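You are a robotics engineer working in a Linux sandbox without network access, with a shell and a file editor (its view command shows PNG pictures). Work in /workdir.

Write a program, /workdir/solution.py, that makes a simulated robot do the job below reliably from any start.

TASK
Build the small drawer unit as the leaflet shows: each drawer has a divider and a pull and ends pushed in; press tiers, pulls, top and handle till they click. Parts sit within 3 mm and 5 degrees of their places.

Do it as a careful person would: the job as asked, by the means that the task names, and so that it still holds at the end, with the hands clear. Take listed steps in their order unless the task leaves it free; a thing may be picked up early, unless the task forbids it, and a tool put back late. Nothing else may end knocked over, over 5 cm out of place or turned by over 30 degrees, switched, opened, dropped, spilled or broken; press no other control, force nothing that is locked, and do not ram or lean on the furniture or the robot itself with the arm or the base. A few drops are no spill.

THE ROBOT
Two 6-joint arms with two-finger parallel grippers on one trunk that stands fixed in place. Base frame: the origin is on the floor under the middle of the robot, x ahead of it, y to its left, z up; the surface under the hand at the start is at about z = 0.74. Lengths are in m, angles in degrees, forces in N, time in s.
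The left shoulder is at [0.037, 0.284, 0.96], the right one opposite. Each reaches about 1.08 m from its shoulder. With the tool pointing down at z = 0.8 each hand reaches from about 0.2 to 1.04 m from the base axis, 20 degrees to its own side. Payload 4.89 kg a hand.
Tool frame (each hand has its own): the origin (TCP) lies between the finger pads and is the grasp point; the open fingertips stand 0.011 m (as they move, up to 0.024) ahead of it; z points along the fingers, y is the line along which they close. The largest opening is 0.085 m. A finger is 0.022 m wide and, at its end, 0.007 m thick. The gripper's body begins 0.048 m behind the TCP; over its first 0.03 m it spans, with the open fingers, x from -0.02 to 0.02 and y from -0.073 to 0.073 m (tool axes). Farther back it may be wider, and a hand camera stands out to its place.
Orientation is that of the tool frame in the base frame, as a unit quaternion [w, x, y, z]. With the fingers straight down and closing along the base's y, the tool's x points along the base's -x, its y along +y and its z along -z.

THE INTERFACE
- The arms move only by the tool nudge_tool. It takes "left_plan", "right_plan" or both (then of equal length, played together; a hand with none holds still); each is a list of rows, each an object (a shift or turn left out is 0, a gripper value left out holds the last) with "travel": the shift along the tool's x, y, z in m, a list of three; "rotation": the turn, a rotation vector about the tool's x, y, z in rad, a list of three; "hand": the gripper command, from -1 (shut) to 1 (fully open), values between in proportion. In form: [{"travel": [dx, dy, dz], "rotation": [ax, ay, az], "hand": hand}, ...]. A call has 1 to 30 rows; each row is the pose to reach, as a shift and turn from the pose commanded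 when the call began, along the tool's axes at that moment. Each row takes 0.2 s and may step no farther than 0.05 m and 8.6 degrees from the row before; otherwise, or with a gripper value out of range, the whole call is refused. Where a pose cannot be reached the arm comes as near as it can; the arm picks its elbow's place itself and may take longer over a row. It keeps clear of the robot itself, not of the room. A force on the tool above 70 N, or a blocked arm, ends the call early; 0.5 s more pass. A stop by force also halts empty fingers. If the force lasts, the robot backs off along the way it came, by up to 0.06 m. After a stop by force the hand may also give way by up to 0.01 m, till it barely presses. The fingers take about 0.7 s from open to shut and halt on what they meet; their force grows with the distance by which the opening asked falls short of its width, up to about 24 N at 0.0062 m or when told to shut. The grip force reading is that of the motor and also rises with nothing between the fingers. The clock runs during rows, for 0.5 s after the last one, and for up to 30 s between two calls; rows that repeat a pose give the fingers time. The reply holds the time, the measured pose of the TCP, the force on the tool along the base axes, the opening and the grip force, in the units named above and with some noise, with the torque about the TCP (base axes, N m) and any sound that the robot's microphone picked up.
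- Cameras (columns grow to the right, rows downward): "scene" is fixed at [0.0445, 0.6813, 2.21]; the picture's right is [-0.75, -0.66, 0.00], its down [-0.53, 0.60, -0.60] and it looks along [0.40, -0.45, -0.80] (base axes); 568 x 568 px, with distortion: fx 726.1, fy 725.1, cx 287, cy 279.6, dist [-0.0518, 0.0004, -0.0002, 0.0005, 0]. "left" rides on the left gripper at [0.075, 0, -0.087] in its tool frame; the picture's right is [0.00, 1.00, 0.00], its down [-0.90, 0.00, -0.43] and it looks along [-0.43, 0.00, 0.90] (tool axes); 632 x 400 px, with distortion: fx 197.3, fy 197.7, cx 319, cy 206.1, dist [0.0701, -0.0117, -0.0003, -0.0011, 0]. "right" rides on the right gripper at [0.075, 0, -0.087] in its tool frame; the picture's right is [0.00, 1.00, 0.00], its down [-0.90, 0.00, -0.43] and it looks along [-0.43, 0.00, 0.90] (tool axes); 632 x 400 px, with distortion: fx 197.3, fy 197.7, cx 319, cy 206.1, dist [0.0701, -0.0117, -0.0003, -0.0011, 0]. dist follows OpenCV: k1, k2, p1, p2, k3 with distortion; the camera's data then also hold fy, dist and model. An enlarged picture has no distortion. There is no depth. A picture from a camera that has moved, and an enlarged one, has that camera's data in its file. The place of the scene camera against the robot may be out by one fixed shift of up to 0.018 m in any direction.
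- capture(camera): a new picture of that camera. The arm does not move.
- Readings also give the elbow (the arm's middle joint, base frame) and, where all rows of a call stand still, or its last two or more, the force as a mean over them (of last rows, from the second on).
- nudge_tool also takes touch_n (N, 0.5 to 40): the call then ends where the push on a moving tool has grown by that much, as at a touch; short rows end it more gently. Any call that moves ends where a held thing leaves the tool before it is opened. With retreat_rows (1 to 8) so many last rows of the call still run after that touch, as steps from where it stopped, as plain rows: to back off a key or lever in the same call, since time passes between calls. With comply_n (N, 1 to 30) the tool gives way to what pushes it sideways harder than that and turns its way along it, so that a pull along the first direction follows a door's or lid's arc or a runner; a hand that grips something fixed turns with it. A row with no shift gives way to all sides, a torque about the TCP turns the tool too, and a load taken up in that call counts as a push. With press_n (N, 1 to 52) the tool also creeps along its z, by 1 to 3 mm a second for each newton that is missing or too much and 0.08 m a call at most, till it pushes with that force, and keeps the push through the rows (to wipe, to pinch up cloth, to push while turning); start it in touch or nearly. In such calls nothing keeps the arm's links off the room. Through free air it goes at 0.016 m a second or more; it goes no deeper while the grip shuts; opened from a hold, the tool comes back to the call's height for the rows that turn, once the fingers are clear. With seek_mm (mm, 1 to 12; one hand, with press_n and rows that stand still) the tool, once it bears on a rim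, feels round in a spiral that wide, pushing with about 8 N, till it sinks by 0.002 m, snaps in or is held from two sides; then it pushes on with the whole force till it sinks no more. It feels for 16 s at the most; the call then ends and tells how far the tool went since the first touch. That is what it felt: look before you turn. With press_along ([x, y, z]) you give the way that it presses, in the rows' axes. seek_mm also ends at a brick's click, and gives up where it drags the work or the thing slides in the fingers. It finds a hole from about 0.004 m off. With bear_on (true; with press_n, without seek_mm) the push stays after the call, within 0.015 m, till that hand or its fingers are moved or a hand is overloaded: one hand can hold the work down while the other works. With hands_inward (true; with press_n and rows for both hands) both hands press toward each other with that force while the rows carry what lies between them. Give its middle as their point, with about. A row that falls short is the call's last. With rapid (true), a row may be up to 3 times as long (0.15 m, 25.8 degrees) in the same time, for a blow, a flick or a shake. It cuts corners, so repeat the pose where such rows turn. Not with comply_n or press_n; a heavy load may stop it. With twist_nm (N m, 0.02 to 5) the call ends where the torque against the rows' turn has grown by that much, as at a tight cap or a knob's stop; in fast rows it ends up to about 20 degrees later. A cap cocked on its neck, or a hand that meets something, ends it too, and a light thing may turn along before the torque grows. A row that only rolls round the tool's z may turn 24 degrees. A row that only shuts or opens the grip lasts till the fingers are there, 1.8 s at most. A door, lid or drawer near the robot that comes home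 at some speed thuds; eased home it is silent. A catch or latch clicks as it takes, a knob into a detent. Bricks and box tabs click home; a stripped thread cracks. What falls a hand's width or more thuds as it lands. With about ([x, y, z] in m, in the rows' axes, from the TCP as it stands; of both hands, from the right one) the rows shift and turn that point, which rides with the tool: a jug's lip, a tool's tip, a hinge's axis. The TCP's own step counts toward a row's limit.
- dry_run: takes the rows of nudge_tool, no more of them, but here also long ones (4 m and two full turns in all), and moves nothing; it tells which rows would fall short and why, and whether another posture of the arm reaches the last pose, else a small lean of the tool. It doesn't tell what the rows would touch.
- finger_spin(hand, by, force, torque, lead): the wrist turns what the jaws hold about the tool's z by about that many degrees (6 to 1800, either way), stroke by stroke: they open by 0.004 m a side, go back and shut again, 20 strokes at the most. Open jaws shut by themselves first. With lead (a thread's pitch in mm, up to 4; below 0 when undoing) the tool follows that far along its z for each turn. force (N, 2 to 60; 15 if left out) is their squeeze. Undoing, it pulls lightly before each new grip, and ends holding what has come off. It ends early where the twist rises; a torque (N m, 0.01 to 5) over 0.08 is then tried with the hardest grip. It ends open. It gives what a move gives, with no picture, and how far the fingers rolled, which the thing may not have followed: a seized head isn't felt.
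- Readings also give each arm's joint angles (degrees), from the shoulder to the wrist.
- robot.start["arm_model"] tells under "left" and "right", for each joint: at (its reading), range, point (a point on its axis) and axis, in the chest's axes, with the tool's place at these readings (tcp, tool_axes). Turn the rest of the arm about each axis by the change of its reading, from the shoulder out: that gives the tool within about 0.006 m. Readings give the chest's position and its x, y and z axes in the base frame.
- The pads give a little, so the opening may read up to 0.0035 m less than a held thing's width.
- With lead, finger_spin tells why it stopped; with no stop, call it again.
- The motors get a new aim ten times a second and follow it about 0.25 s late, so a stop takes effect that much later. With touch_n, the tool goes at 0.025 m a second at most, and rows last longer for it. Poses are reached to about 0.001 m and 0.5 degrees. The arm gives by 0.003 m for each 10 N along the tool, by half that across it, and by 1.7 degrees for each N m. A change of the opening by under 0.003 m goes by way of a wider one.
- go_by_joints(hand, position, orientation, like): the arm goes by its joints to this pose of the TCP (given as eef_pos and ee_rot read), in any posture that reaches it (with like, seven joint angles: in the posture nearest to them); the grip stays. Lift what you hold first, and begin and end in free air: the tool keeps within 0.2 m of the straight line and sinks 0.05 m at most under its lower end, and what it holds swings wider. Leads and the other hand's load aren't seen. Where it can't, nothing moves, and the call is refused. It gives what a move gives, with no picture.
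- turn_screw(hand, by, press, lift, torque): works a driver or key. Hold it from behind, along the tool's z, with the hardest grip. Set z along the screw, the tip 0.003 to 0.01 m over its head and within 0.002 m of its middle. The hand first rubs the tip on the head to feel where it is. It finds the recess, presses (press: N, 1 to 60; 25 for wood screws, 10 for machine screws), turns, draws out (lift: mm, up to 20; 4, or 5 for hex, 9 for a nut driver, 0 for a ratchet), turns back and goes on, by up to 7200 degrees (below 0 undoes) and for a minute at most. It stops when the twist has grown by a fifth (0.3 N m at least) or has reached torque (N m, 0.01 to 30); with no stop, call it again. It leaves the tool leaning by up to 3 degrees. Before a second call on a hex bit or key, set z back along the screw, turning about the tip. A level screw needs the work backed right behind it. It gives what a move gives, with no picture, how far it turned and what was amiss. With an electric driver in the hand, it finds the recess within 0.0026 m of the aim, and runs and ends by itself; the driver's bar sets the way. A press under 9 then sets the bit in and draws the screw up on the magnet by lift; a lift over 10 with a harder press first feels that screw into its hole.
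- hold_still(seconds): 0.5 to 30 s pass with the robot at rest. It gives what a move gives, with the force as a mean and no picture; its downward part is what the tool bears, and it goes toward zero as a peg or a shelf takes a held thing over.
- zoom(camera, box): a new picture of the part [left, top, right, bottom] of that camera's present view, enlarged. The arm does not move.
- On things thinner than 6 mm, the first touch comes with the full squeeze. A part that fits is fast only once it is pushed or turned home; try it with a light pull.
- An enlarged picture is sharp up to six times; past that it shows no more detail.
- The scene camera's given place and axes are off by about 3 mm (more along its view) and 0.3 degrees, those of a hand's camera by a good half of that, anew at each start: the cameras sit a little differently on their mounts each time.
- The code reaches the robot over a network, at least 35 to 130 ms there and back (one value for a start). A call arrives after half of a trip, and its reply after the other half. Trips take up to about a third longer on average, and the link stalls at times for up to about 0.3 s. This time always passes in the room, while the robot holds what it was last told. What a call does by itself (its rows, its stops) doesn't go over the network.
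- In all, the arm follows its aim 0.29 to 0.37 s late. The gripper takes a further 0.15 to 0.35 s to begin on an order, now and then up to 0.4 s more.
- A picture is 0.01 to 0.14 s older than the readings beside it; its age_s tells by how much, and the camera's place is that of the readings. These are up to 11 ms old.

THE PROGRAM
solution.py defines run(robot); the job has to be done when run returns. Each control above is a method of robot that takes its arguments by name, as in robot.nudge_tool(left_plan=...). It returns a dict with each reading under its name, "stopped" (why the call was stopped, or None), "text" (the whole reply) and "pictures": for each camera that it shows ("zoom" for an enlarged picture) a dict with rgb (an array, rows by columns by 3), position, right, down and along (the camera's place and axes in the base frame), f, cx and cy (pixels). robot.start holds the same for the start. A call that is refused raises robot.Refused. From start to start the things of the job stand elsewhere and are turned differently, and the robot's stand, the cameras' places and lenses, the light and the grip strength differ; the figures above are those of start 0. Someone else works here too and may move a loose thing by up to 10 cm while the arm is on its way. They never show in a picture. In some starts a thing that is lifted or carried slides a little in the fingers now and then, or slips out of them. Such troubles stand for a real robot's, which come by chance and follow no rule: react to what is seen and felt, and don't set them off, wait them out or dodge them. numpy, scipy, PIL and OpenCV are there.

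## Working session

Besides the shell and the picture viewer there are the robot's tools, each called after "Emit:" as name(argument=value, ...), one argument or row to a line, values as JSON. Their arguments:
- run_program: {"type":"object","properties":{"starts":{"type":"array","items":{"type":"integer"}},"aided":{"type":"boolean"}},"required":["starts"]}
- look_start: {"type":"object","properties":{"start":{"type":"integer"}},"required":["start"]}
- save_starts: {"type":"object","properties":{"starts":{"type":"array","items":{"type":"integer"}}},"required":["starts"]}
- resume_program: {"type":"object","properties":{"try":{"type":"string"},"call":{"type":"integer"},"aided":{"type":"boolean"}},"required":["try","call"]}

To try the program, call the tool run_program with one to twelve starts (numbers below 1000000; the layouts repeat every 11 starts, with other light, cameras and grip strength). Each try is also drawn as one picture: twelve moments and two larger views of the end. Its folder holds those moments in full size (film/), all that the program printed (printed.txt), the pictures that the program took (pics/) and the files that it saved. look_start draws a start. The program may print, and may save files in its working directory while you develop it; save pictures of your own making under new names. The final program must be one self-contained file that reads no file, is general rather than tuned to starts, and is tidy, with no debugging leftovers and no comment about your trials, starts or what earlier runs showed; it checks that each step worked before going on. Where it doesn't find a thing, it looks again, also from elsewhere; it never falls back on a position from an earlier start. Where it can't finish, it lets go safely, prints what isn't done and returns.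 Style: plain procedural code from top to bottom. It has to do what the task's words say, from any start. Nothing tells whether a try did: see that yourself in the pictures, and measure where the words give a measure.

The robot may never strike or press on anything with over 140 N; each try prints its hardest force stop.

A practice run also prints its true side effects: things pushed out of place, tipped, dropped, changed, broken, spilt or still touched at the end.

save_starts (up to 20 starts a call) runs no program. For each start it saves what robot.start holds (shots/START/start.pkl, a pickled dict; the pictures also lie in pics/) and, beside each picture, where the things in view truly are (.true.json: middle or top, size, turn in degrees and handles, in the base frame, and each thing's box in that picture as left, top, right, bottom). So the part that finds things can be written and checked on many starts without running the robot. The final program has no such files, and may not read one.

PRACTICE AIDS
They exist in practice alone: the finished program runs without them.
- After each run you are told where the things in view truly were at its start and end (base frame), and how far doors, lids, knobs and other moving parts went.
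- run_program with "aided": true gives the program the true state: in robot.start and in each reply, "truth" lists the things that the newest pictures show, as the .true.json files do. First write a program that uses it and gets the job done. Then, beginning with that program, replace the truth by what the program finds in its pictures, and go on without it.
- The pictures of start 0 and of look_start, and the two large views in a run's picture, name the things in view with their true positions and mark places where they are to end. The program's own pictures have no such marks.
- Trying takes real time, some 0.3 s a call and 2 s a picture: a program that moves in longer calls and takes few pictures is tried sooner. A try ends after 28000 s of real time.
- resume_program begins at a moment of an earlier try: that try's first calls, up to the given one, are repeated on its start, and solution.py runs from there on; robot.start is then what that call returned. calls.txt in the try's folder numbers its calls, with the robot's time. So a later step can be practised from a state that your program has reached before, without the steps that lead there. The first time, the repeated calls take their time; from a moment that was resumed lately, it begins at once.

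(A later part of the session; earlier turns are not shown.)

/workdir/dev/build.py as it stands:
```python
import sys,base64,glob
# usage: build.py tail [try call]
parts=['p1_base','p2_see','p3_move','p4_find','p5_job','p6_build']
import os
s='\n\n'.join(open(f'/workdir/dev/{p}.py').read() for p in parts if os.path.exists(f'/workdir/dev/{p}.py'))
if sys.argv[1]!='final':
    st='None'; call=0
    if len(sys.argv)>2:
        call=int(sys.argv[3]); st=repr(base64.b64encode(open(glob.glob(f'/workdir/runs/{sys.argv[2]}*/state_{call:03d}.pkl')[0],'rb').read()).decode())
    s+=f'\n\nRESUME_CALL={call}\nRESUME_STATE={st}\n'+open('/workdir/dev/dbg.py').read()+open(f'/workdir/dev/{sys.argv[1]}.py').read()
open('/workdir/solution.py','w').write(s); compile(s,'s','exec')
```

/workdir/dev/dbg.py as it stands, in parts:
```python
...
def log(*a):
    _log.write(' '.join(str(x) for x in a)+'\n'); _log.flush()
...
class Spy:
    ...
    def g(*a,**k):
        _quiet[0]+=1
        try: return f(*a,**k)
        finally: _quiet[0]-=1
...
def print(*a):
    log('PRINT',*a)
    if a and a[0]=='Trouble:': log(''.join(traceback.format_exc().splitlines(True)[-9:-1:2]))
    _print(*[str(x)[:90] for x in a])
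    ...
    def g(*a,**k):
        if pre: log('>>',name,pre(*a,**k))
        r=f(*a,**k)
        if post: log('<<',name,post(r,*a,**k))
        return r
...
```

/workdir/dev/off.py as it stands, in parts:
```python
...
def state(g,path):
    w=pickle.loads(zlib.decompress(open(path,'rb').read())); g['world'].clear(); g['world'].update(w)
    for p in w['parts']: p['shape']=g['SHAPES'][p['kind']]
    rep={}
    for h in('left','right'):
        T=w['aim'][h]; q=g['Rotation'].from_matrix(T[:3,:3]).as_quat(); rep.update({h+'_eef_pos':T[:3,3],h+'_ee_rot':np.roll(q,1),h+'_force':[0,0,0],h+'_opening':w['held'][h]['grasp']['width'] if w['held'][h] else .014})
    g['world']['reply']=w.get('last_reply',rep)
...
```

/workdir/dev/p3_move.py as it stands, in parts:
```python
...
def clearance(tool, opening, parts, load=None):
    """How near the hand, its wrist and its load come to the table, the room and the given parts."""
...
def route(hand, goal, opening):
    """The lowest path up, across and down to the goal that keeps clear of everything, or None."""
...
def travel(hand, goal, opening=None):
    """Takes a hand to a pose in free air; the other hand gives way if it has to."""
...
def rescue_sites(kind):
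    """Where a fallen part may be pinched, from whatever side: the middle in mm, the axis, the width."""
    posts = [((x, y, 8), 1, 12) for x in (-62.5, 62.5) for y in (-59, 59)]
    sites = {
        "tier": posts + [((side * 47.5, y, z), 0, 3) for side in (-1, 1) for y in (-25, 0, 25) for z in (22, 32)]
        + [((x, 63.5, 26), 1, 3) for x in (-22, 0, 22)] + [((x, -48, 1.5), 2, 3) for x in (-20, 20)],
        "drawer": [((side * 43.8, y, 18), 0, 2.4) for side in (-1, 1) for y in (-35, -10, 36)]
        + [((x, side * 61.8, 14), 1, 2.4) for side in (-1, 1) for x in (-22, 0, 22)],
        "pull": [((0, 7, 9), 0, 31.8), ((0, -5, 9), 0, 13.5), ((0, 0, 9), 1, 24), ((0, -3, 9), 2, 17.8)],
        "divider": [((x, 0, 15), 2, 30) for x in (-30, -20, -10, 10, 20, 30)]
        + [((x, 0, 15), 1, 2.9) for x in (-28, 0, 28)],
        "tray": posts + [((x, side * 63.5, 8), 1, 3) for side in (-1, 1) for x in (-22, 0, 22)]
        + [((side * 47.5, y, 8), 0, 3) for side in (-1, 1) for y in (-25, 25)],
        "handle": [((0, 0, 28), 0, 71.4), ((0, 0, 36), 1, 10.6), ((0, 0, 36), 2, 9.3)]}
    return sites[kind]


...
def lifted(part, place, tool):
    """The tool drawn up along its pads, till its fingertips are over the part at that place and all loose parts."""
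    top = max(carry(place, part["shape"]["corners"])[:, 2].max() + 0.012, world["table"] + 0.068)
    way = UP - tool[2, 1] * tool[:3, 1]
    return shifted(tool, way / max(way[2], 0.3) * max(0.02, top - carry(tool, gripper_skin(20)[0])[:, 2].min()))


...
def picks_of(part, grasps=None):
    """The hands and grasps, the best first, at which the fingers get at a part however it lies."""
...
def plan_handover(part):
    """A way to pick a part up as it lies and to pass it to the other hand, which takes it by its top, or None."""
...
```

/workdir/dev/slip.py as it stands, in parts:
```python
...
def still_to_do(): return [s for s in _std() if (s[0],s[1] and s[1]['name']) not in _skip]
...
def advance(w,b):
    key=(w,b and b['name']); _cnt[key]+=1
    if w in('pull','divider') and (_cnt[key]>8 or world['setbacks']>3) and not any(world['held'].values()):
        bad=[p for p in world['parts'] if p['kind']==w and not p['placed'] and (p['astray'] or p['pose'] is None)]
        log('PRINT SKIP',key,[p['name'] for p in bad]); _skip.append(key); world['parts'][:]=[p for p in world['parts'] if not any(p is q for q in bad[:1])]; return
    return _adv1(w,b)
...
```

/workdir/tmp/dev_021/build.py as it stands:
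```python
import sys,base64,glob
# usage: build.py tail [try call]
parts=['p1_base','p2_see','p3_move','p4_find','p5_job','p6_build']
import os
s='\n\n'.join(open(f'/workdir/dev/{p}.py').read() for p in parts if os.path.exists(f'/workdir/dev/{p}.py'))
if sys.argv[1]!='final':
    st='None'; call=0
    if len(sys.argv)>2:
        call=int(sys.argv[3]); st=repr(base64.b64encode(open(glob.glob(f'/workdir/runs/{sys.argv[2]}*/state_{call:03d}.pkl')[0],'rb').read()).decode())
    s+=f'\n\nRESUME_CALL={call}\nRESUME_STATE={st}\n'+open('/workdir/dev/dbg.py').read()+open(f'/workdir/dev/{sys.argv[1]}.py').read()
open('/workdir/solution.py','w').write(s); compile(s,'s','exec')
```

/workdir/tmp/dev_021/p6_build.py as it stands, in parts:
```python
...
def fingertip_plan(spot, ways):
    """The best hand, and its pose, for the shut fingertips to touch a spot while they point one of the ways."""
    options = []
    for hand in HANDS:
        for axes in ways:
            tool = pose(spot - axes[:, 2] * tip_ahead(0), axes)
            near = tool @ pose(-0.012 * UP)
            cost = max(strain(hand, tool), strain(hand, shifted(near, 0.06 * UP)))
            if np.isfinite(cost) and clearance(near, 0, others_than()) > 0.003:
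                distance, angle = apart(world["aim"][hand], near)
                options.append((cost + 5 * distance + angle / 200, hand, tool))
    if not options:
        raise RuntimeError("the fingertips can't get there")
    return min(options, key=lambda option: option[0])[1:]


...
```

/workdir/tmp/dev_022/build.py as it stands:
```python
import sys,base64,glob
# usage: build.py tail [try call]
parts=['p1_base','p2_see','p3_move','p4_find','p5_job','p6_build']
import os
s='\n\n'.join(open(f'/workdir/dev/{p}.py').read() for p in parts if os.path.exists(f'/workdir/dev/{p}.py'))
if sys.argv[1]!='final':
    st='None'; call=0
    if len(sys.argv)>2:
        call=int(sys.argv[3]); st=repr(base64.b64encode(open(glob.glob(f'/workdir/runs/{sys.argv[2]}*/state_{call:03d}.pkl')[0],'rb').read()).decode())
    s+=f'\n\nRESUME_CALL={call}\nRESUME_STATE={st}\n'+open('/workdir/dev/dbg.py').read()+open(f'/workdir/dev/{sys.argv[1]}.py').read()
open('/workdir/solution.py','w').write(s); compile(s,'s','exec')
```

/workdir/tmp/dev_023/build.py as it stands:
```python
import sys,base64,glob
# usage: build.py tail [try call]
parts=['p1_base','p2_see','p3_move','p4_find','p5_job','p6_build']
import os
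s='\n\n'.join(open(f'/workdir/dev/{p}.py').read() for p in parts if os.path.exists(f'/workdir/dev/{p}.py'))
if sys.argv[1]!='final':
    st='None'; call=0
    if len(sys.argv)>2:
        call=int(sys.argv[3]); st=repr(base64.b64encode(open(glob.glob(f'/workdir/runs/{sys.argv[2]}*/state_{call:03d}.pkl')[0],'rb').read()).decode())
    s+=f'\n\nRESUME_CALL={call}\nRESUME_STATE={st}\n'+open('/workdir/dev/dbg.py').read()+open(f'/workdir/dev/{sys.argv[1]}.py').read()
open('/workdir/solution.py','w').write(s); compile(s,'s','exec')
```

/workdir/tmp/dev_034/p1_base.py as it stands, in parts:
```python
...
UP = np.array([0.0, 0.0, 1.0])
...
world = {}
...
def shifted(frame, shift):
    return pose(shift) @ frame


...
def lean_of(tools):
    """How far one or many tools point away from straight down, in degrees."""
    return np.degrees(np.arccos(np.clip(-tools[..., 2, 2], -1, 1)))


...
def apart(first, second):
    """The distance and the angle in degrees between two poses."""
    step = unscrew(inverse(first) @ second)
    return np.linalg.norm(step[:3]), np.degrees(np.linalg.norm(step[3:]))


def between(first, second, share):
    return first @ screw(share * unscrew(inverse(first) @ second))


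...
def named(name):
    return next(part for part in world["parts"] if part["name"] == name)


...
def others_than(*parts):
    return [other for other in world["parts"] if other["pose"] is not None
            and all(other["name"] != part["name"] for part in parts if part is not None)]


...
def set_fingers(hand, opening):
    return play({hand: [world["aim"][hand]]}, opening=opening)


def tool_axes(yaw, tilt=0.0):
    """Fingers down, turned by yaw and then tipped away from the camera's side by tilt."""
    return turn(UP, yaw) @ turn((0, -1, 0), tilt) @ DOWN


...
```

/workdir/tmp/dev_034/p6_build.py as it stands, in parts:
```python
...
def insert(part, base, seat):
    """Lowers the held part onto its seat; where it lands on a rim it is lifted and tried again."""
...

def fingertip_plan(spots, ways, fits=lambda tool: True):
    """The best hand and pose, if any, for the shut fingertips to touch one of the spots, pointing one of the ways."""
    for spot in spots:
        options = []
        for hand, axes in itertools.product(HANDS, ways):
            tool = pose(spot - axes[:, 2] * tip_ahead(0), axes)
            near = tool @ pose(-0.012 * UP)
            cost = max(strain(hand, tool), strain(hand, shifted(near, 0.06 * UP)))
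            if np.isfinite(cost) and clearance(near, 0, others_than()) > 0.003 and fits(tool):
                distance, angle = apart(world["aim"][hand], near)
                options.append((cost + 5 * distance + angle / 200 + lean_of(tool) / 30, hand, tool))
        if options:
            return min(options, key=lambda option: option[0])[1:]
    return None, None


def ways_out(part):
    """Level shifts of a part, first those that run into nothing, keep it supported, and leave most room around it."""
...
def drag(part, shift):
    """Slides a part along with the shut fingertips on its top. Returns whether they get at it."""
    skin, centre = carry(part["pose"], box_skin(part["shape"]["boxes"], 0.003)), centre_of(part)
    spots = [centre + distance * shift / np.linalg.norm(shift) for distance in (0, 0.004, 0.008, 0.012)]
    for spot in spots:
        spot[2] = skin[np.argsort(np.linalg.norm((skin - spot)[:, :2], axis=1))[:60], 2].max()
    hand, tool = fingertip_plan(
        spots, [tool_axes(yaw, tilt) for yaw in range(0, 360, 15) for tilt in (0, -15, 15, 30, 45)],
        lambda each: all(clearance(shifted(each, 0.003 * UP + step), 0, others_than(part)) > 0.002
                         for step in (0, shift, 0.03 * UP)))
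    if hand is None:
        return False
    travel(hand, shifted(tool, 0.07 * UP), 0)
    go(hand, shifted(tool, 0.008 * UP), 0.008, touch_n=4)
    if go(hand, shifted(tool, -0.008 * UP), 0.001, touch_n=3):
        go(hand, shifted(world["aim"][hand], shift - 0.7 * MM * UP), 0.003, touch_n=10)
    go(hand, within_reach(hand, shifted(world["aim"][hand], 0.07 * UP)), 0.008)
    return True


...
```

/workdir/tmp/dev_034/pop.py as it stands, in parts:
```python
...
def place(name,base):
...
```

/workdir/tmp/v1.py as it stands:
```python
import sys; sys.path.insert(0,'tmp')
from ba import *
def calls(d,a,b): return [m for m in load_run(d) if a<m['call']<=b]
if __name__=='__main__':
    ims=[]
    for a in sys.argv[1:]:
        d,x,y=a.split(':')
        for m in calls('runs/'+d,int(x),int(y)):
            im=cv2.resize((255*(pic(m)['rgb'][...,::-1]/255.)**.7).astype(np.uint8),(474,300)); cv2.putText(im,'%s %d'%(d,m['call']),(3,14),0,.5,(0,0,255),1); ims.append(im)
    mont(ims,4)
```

```bash
cd /workdir && cat > tmp/ed.py <<'E'
import sys; sys.path.insert(0,'dev'); from sub import *
sub('p6_build.py','def fingertip_plan(spots, ways, fits=lambda tool: True):','def fingertip_plan(spots, ways, fits=lambda hand, tool: True):')
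sub('p6_build.py','''            if np.isfinite(cost) and clearance(near, 0, others_than()) > 0.003 and fits(tool):
                distance, angle = apart(world["aim"][hand], near)
                options.append((cost + 5 * distance + angle / 200 + lean_of(tool) / 30, hand, tool))
        if options:
            return min(options, key=lambda option: option[0])[1:]
''','''            if np.isfinite(cost) and clearance(near, 0, others_than()) > 0.003:
                distance, angle = apart(world["aim"][hand], near)
                options.append((cost + 5 * distance + angle / 200 + lean_of(tool) / 30, hand, tool))
        for _, hand, tool in sorted(options, key=lambda option: option[0]):
            if fits(hand, tool):
                return hand, tool
''')
sub('p6_build.py','''    """Slides a part along with the shut fingertips on its top. Returns whether they get at it."""
''','''    """Slides a part along with the shut fingertips on its top. Returns whether they get at it."""
    def has_room(hand, tool):
        gaps = (clearance(shifted(tool, 0.003 * UP + step), 0, others_than(part)) for step in (0, shift, 0.03 * UP))
        return min(gaps) > 0.002 and all(route(hand, shifted(tool, 0.07 * UP + step), 0) for step in (0, shift))

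''')
sub('p6_build.py','''    hand, tool = fingertip_plan(
        spots, [tool_axes(yaw, tilt) for yaw in range(0, 360, 15) for tilt in (0, -15, 15, 30, 45)],
        lambda each: all(clearance(shifted(each, 0.003 * UP + step), 0, others_than(part)) > 0.002
                         for step in (0, shift, 0.03 * UP)))
    if hand is None:
        return False
    travel(hand, shifted(tool, 0.07 * UP), 0)
''','''    ways = [tool_axes(yaw, tilt) for yaw in range(0, 360, 15) for tilt in (0, -15, 15, 30, 45)]
    hand, tool = fingertip_plan(spots, ways, has_room)
    if hand is None:
        return False
    set_fingers(hand, 0)
    travel(hand, shifted(tool, 0.07 * UP))
''')
E
python tmp/ed.py; cat > tmp/t33.py <<'E'
import sys; sys.path.insert(0,'tmp')
from rc import *
class Got(Exception): pass
def tr(h,goal,o=None): raise Got(h,goal[:3,3].round(3),goal[:3,2].round(2),route(h,goal,o or 0) is not None)
g['travel']=tr; g['set_fingers']=lambda *a:None
for f in ('runs/036_start62/state_541.pkl','runs/036_start61/state_426.pkl'):
    state(g,f); part=named('handle')
    for s in ways_out(part)[:10]:
        for fn in ('tug','drag'):
            t=time.time()
            try: r=g[fn](part,s)
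            except Got as e: r=e.args
            if r: print(s.round(3),fn,r,round(time.time()-t,1))
    print()
E
python tmp/t33.py; grep -n "def set_fingers" -A12 dev/p1_base.py
```

```text
[0.024 0.014 0.   ] tug ('left', array([0.693, 0.025, 0.942]), array([-0.,  0., -1.]), True) 0.2
[0.024 0.014 0.   ] drag ('left', array([0.692, 0.025, 0.983]), array([ 0.,  0., -1.]), True) 0.4
[0.028 0.    0.   ] tug ('left', array([0.693, 0.025, 0.942]), array([-0.,  0., -1.]), True) 0.2
[0.028 0.    0.   ] drag ('left', array([0.692, 0.025, 0.983]), array([ 0.,  0., -1.]), True) 0.4
[0.016 0.    0.   ] tug ('left', array([0.693, 0.025, 0.942]), array([-0.,  0., -1.]), True) 0.2
[0.016 0.    0.   ] drag ('left', array([0.692, 0.025, 0.983]), array([ 0.,  0., -1.]), True) 0.4
[0.014 0.008 0.   ] tug ('left', array([0.693, 0.025, 0.942]), array([-0.,  0., -1.]), True) 0.2
[0.014 0.008 0.   ] drag ('left', array([0.692, 0.025, 0.983]), array([ 0.,  0., -1.]), True) 0.4
[0.007 0.004 0.   ] tug ('left', array([0.693, 0.025, 0.942]), array([-0.,  0., -1.]), True) 0.2
[0.007 0.004 0.   ] drag ('left', array([0.692, 0.025, 0.983]), array([ 0.,  0., -1.]), True) 0.4
[0.008 0.    0.   ] tug ('left', array([0.693, 0.025, 0.942]), array([-0.,  0., -1.]), True) 0.2
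[0.008 0.    0.   ] drag ('left', array([0.692, 0.025, 0.983]), array([ 0.,  0., -1.]), True) 0.4
[0.004 0.007 0.   ] tug ('left', array([0.693, 0.025, 0.942]), array([-0.,  0., -1.]), True) 0.2
[0.004 0.007 0.   ] drag ('left', array([0.692, 0.025, 0.983]), array([ 0.,  0., -1.]), True) 0.4
[0.008 0.014 0.   ] tug ('left', array([0.693, 0.025, 0.942]), array([-0.,  0., -1.]), True) 0.2
[0.008 0.014 0.   ] drag ('left', array([0.692, 0.025, 0.983]), array([ 0.,  0., -1.]), True) 0.4
[0.    0.008 0.   ] tug ('left', array([0.693, 0.025, 0.942]), array([-0.,  0., -1.]), True) 0.2
[0.    0.008 0.   ] drag ('left', array([0.692, 0.025, 0.983]), array([ 0.,  0., -1.]), True) 0.4
[-0.007  0.004  0.   ] tug ('left', array([0.693, 0.025, 0.942]), array([-0.,  0., -1.]), True) 0.2
[-0.007  0.004  0.   ] drag ('left', array([0.692, 0.025, 0.983]), array([ 0.,  0., -1.]), True) 0.4

433:def set_fingers(hand, opening):
434-    return play({hand: [world["aim"][hand]]}, opening=opening)
435-
436-
437-def tool_axes(yaw, tilt=0.0):
438-    """Fingers down, turned by yaw and then tipped away from the camera's side by tilt."""
439-    return turn(UP, yaw) @ turn((0, -1, 0), tilt) @ DOWN
440-
441-
442-def viewing_pose(point, yaw, tilt, distance):
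443-    axes = tool_axes(yaw, tilt)
444-    return pose(point - axes @ (CAMERA_AT + distance * CAMERA_AXES[:, 2]), axes)
445-
```

```bash
cd /workdir && cat > tmp/ed.py <<'E'
import sys; sys.path.insert(0,'dev'); from sub import *
sub('p3_move.py','''        "handle": [((0, 0, 28), 0, 71.4), ((0, 0, 36), 1, 10.6), ((0, 0, 36), 2, 9.3)]}''',
'''        "handle": [((0, 0, 28), 0, 71.4)] + [((x, 0, 18), axis, 11) for x in (-30, 30) for axis in (0, 1)]
        + [((x, 0, 36), axis, width) for x in (0, -10, 10) for axis, width in ((1, 10.6), (2, 9.3))]}''')
sub('p6_build.py','''    spots = [centre + distance * shift / np.linalg.norm(shift) for distance in (0, 0.004, 0.008, 0.012)]
    for spot in spots:
        spot[2] = skin[np.argsort(np.linalg.norm((skin - spot)[:, :2], axis=1))[:60], 2].max()
''','''    spots = []
    for distance in (0, 0.004, 0.008, 0.012, 0.022, 0.034):
        aim = centre + distance * shift / np.linalg.norm(shift)
        nearest = skin[np.argsort(np.linalg.norm((skin - aim)[:, :2], axis=1))[:60]]
        spots.append(np.r_[nearest[0, :2], nearest[:, 2].max()])
''')
E
python tmp/ed.py; cat >> tmp/t33.py <<'E'
    print([(h,round(lean_of(part['pose']@gr['tool'])),gr['width']) for h,gr in itertools.islice(picks_of(part),8)])
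    p=plan_handover(part); print(p and (p['hand'],p['grasp']['width'],p['second']['width'],p['second']['tool'][:3,3].round(3)))
E
python tmp/t33.py | cut -c1-200
```

```text
[0.023 0.039 0.   ] drag ('left', array([0.836, 0.079, 0.843]), array([-0.13, -0.48, -0.87]), True) 4.1
[0.    0.045 0.   ] drag ('left', array([0.83 , 0.081, 0.843]), array([-0.25, -0.43, -0.87]), True) 4.8
[0.039 0.022 0.   ] drag ('left', array([0.845, 0.071, 0.843]), array([-0.25, -0.43, -0.87]), True) 5.0
[0.045 0.    0.   ] drag ('left', array([0.851, 0.058, 0.843]), array([-0.25, -0.43, -0.87]), True) 3.7
[0.024 0.014 0.   ] drag ('left', array([0.845, 0.071, 0.843]), array([-0.25, -0.43, -0.87]), True) 5.3
[0.014 0.024 0.   ] drag ('left', array([0.836, 0.079, 0.843]), array([-0.13, -0.48, -0.87]), True) 4.4
[0.    0.028 0.   ] drag ('left', array([0.83 , 0.081, 0.843]), array([-0.25, -0.43, -0.87]), True) 5.1
[0.028 0.    0.   ] drag ('left', array([0.851, 0.058, 0.843]), array([-0.25, -0.43, -0.87]), True) 3.9
[0.016 0.    0.   ] drag ('left', array([0.851, 0.058, 0.843]), array([-0.25, -0.43, -0.87]), True) 3.9
[0.014 0.008 0.   ] drag ('left', array([0.845, 0.071, 0.843]), array([-0.25, -0.43, -0.87]), True) 4.9

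[]
None
[0.024 0.014 0.   ] tug ('left', array([0.693, 0.025, 0.942]), array([-0.,  0., -1.]), True) 0.2
[0.024 0.014 0.   ] drag ('left', array([0.701, 0.024, 0.983]), array([ 0.,  0., -1.]), True) 0.4
[0.028 0.    0.   ] tug ('left', array([0.693, 0.025, 0.942]), array([-0.,  0., -1.]), True) 0.2
[0.028 0.    0.   ] drag ('left', array([0.701, 0.024, 0.983]), array([ 0.,  0., -1.]), True) 0.4
[0.016 0.    0.   ] tug ('left', array([0.693, 0.025, 0.942]), array([-0.,  0., -1.]), True) 0.2
[0.016 0.    0.   ] drag ('left', array([0.701, 0.024, 0.983]), array([ 0.,  0., -1.]), True) 0.4
[0.014 0.008 0.   ] tug ('left', array([0.693, 0.025, 0.942]), array([-0.,  0., -1.]), True) 0.2
[0.014 0.008 0.   ] drag ('left', array([0.701, 0.024, 0.983]), array([ 0.,  0., -1.]), True) 0.5
[0.007 0.004 0.   ] tug ('left', array([0.693, 0.025, 0.942]), array([-0.,  0., -1.]), True) 0.2
[0.007 0.004 0.   ] drag ('left', array([0.701, 0.024, 0.983]), array([ 0.,  0., -1.]), True) 0.4
[0.008 0.    0.   ] tug ('left', array([0.693, 0.025, 0.942]), array([-0.,  0., -1.]), True) 0.2
[0.008 0.    0.   ] drag ('left', array([0.701, 0.024, 0.983]), array([ 0.,  0., -1.]), True) 0.4
[0.004 0.007 0.   ] tug ('left', array([0.693, 0.025, 0.942]), array([-0.,  0., -1.]), True) 0.2
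[0.004 0.007 0.   ] drag ('left', array([0.701, 0.024, 0.983]), array([ 0.,  0., -1.]), True) 0.4
[0.008 0.014 0.   ] tug ('left', array([0.693, 0.025, 0.942]), array([-0.,  0., -1.]), True) 0.2
[0.008 0.014 0.   ] drag ('left', array([0.701, 0.024, 0.983]), array([ 0.,  0., -1.]), True) 0.5
[0.    0.008 0.   ] tug ('left', array([0.693, 0.025, 0.942]), array([-0.,  0., -1.]), True) 0.2
[0.    0.008 0.   ] drag ('left', array([0.701, 0.024, 0.983]), array([ 0.,  0., -1.]), True) 0.4
[-0.007  0.004  0.   ] tug ('left', array([0.693, 0.025, 0.942]), array([-0.,  0., -1.]), True) 0.2
[-0.007  0.004  0.   ] drag ('left', array([0.701, 0.024, 0.983]), array([ 0.,  0., -1.]), True) 0.5

[('right', 2, 0.011), ('left', 2, 0.011), ('left', 2, 0.011), ('right', 2, 0.011), ('left', 13, 0.011), ('right', 2, 0.011), ('left', 2, 0.011), ('left', 2, 0.011)]
('right', 0.011, 0.0106, array([-0.012,  0.   ,  0.051]))
```

```bash
cd /workdir && cat > tmp/t34.py <<'E'
import sys; sys.path.insert(0,'tmp')
from rc import *
new=g['fingers_fit']
def old(part, place, grasp, parts):
    tool = place @ grasp["tool"]
    top, with_part = lifted(part, place, tool), parts + [dict(part, pose=place)]
    return all(clearance(between(tool, top, share), grasp["opening"], with_part if share else parts) > 0.0016 for share in (0, 0.3, 0.6, 1))
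n=[0,0]
def both(part,place,grasp,parts):
    a,b=old(part,place,grasp,parts),new(part,place,grasp,parts); n[0]+=a
    if a and not b: n[1]+=1; print(f,part['name'],part['astray'],grasp['width'],round(lean_of(place@grasp['tool'])),place[:3,3].round(3),flush=True)
    return b
g['fingers_fit']=both
class Got(Exception): pass
def stop(*a,**k): raise Got
for k in ('join','set_down','hand_over','lay_down','dislodge'): g[k]=stop
for d in sorted(glob.glob('runs/035_*')+glob.glob('runs/036_start5*'))[int(sys.argv[1])::2]:
    L=open(d+'/log.txt').read().split('\n')
    for i,l in enumerate(L):
        if l.startswith('>> advance') and L[i-1].startswith('== state'):
            f=d+'/state_%03d.pkl'%int(L[i-1].split()[2]); state(g,f)
            try: advance(*still_to_do()[0])
            except Got: pass
            except RuntimeError as e: print(f,e)
    print(d,n,flush=True)
E
(timeout 400 python tmp/t34.py 0 > tmp/o0.txt 2>&1 & timeout 400 python tmp/t34.py 1 > tmp/o1.txt 2>&1; wait); cat tmp/o0.txt tmp/o1.txt | cut -c1-160 | head -60
```

```text
runs/035_start56/state_116.pkl drawer 1 False 0.0024 0 [ 0.74  -0.02   0.787]
runs/035_start56/state_116.pkl drawer 1 False 0.0024 5 [ 0.74  -0.02   0.787]
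runs/035_start56/state_116.pkl drawer 1 False 0.0024 5 [ 0.74  -0.02   0.787]
runs/035_start56/state_116.pkl drawer 1 False 0.0024 0 [ 0.74  -0.02   0.787]
runs/035_start56/state_116.pkl drawer 1 False 0.0024 0 [ 0.74  -0.02   0.787]
runs/035_start56/state_116.pkl drawer 1 False 0.0024 0 [ 0.74  -0.02   0.787]
runs/035_start56/state_116.pkl drawer 1 False 0.0024 10 [ 0.74  -0.02   0.787]
runs/035_start56/state_116.pkl drawer 1 False 0.0024 10 [ 0.74  -0.02   0.787]
runs/035_start56/state_116.pkl drawer 1 False 0.0024 5 [ 0.74  -0.02   0.787]
runs/035_start56/state_116.pkl drawer 1 False 0.0024 5 [ 0.74  -0.02   0.787]
runs/035_start56/state_116.pkl drawer 1 False 0.0024 5 [ 0.74  -0.02   0.787]
runs/035_start56/state_116.pkl drawer 1 False 0.0024 5 [ 0.74  -0.02   0.787]
runs/035_start56/state_116.pkl drawer 1 False 0.0024 5 [ 0.74  -0.02   0.787]
runs/035_start56/state_116.pkl drawer 1 False 0.0024 15 [ 0.74  -0.02   0.787]
runs/035_start56/state_116.pkl drawer 1 False 0.0024 15 [ 0.74  -0.02   0.787]
runs/035_start56/state_116.pkl drawer 1 False 0.0024 0 [ 0.74  -0.02   0.787]
runs/035_start56/state_116.pkl drawer 1 False 0.0024 0 [ 0.74  -0.02   0.787]
runs/035_start56/state_116.pkl drawer 1 False 0.0024 10 [ 0.74  -0.02   0.787]
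runs/035_start56/state_116.pkl drawer 1 False 0.0024 10 [ 0.74  -0.02   0.787]
runs/035_start56/state_116.pkl drawer 1 False 0.0024 10 [ 0.74  -0.02   0.787]
runs/035_start56/state_116.pkl drawer 1 False 0.0024 10 [ 0.74  -0.02   0.787]
runs/035_start56/state_116.pkl drawer 1 False 0.0024 10 [ 0.74  -0.02   0.787]
runs/035_start56/state_116.pkl drawer 1 False 0.0024 5 [ 0.74  -0.02   0.787]
runs/035_start56/state_116.pkl drawer 1 False 0.0024 5 [ 0.74  -0.02   0.787]
runs/035_start56/state_116.pkl drawer 1 False 0.0024 5 [ 0.74  -0.02   0.787]
runs/035_start56/state_116.pkl drawer 1 False 0.0024 15 [ 0.74  -0.02   0.787]
runs/035_start56/state_116.pkl drawer 1 False 0.0024 15 [ 0.74  -0.02   0.787]
runs/035_start56/state_116.pkl drawer 1 False 0.0024 15 [ 0.74  -0.02   0.787]
runs/035_start56/state_116.pkl drawer 1 False 0.0024 15 [ 0.74  -0.02   0.787]
runs/035_start56/state_116.pkl drawer 1 False 0.0024 10 [ 0.74  -0.02   0.787]
runs/035_start56/state_116.pkl drawer 1 False 0.0024 10 [ 0.74  -0.02   0.787]
runs/035_start56/state_116.pkl drawer 1 False 0.0024 15 [ 0.74  -0.02   0.787]
runs/035_start56/state_116.pkl drawer 1 False 0.0024 15 [ 0.74  -0.02   0.787]
runs/035_start56/state_116.pkl drawer 1 False 0.0024 15 [ 0.74  -0.02   0.787]
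runs/035_start56/state_116.pkl drawer 1 False 0.0024 15 [ 0.74  -0.02   0.787]
runs/035_start56/state_116.pkl drawer 1 False 0.0024 15 [ 0.74  -0.02   0.787]
runs/035_start56/state_185.pkl drawer 1 False 0.0024 0 [ 0.741 -0.022  0.831]
runs/035_start56/state_185.pkl drawer 1 False 0.0024 5 [ 0.741 -0.022  0.831]
runs/035_start56/state_185.pkl drawer 1 False 0.0024 5 [ 0.741 -0.022  0.831]
runs/035_start56/state_185.pkl drawer 1 False 0.0024 0 [ 0.741 -0.022  0.831]
runs/035_start56/state_185.pkl drawer 1 False 0.0024 0 [ 0.741 -0.022  0.831]
runs/035_start56/state_185.pkl drawer 1 False 0.0024 0 [ 0.741 -0.022  0.831]
runs/035_start56/state_185.pkl drawer 1 False 0.0024 10 [ 0.741 -0.022  0.831]
runs/035_start56/state_185.pkl drawer 1 False 0.0024 10 [ 0.741 -0.022  0.831]
runs/035_start56/state_185.pkl drawer 1 False 0.0024 5 [ 0.741 -0.022  0.831]
runs/035_start56/state_185.pkl drawer 1 False 0.0024 5 [ 0.741 -0.022  0.831]
runs/035_start56/state_185.pkl drawer 1 False 0.0024 5 [ 0.741 -0.022  0.831]
runs/035_start56/state_185.pkl drawer 1 False 0.0024 5 [ 0.741 -0.022  0.831]
runs/035_start56/state_185.pkl drawer 1 False 0.0024 5 [ 0.741 -0.022  0.831]
runs/035_start56/state_185.pkl drawer 1 False 0.0024 15 [ 0.741 -0.022  0.831]
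runs/035_start56/state_185.pkl drawer 1 False 0.0024 0 [ 0.741 -0.022  0.831]
runs/035_start56/state_185.pkl drawer 1 False 0.0024 0 [ 0.741 -0.022  0.831]
runs/035_start56/state_185.pkl drawer 1 False 0.0024 10 [ 0.741 -0.022  0.831]
runs/035_start56/state_185.pkl drawer 1 False 0.0024 10 [ 0.741 -0.022  0.831]
runs/035_start56/state_185.pkl drawer 1 False 0.0024 10 [ 0.741 -0.022  0.831]
runs/035_start56/state_185.pkl drawer 1 False 0.0024 10 [ 0.741 -0.022  0.831]
runs/035_start56/state_185.pkl drawer 1 False 0.0024 15 [ 0.741 -0.022  0.831]
runs/035_start56/state_185.pkl drawer 1 False 0.0024 10 [ 0.741 -0.022  0.831]
runs/035_start56/state_185.pkl drawer 1 False 0.0024 5 [ 0.741 -0.022  0.831]
runs/035_start56/state_185.pkl drawer 1 False 0.0024 5 [ 0.741 -0.022  0.831]
```

```bash
cd /workdir && cat tmp/o0.txt tmp/o1.txt | awk '{print $2,$3,$4,$5}' | sed 's/drawer ./drawer/' | sort | uniq -c | sort -rn | head -12; cat > tmp/t34.py <<'E'
import sys; sys.path.insert(0,'tmp')
from rc import *
new=g['fingers_fit']
def old(part, place, grasp, parts):
    tool = place @ grasp["tool"]
    top, with_part = lifted(part, place, tool), parts + [dict(part, pose=place)]
    return all(clearance(between(tool, top, share), grasp["opening"], with_part if share else parts) > 0.0016 for share in (0, 0.3, 0.6, 1))
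class Got(Exception): pass
def stop(*a,**k):
    p=a[-1]; raise Got(a[0]['name'],p['hand'],tuple(map(float,(1000*p['grasp']['tool'][:3,3]).round())),round(lean_of(p['grasp']['tool']))) if isinstance(p,dict) and 'hand' in p else Got()
for k in ('join','set_down','hand_over','lay_down','dislodge'): g[k]=stop
for d in sorted(glob.glob('runs/035_*')+glob.glob('runs/036_start5*'))[int(sys.argv[1])::2]:
    L=open(d+'/log.txt').read().split('\n'); n=0
    for i,l in enumerate(L):
        if l.startswith('>> advance') and L[i-1].startswith('== state'):
            f=d+'/state_%03d.pkl'%int(L[i-1].split()[2]); R=[]; n+=1
            for fn in (old,new):
                state(g,f); g['fingers_fit']=fn
                try: advance(*still_to_do()[0])
                except (Got,RuntimeError) as e: R.append(e.args)
            if R[0]!=R[1]: print(f[5:],*R,flush=True)
    print(d,n,flush=True)
E
(timeout 200 python tmp/t34.py 0 > tmp/o0.txt 2>&1 & timeout 200 python tmp/t34.py 1 > tmp/o1.txt 2>&1; wait); cat tmp/o0.txt tmp/o1.txt | cut -c1-170 | head -24; sed -n 170,186p dev/p1_base.py
```

```text
    476 pull 3 False 0.024
    381 pull 2 False 0.013300000000000001
    355 pull 3 False 0.013300000000000001
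    316 drawer False 0.0024
    279 pull 2 False 0.024
    249 pull 1 False 0.024
    186 pull 2 False 0.0318
    166 pull 3 False 0.0318
     34 drawer True 0.0024
      1 [942, 95]  
      1 [855, 95]  
      1 [663, 95]  
runs/035_start56 18
runs/035_start60 17
runs/035_start66 17
runs/035_start68 15
035_start70/state_149.pkl ('pull 2', 'right', (-0.0, -22.0, 29.0), 30) ()
runs/035_start70 17
runs/035_start72 15
036_start54/state_254.pkl ('pull 1', 'right', (8.0, -0.0, 29.0), 20) ()
runs/036_start54 22
runs/036_start57 29
035_start59/state_188.pkl ('pull 3', 'right', (-0.0, -22.0, 29.0), 30) ()
runs/035_start59 18
runs/035_start64 19
runs/035_start67 16
runs/035_start69 16
runs/035_start71 15
runs/035_start73 16
runs/036_start55 20
036_start58/state_188.pkl ('pull 2', 'right', (10.0, -0.0, 28.0), 25) ()
runs/036_start58 25
    low, high = solid[:, 0::2].min(0) * MM, solid[:, 1::2].max(0) * MM
    return {"points": samples[:, :3] * MM, "along": samples[:, 3:6], "radius": samples[:, 6] * MM,
            "boxes": solid * MM, "skin": box_skin(solid * MM, 0.011),
            "probes": shuffled(box_skin(solid * MM, 0.004))[:70], "low": low, "high": high,
            "middle": (low + high) / 2, "corners": box_skin(np.c_[low, high].reshape(1, 6), 1.0)}


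def make_shapes():
    pegs = [(x, y) for x in (-52, 52) for y in (-59, 59)]
    tier = make_shape(
        [(-46, 46, -65, 62, 0, 3), (-46, 46, 62, 65, 0, 44)]
        + mirrored([(46, 49, -53, 53, 0, 44)] + mirrored([(46, 58, 53, 65, 0, 44)], 1), 0),
        cores=[(x - 2, x + 2, y - 2, y + 2, 44, 50) for x, y in pegs],
        rods=[((x, y, 44), (x, y, 48), 2.9) for x, y in pegs])
    drawer = make_shape(
        [(-45, 45, -63, 63, 0, 2.4), (-42.6, 42.6, 60.6, 63, 2.4, 36), (-42.6, 42.6, -63, -60.6, 2.4, 26)]
        + mirrored([(42.6, 45, -63, 63, 2.4, 36), (12.3, 42.6, -63, -60.6, 26, 36),
```

```bash
cd /workdir && sed -i 's/^CHANCE=.*; CAP/CHANCE=dict(tier=.15,drawer=.2,pull=.25,divider=.3,tray=.4,handle=.9); CAP/' dev/slip.py && python dev/build.py final && python tmp/lint.py && python dev/build.py slip
```

```text
unused ['run']
2225 lines
```

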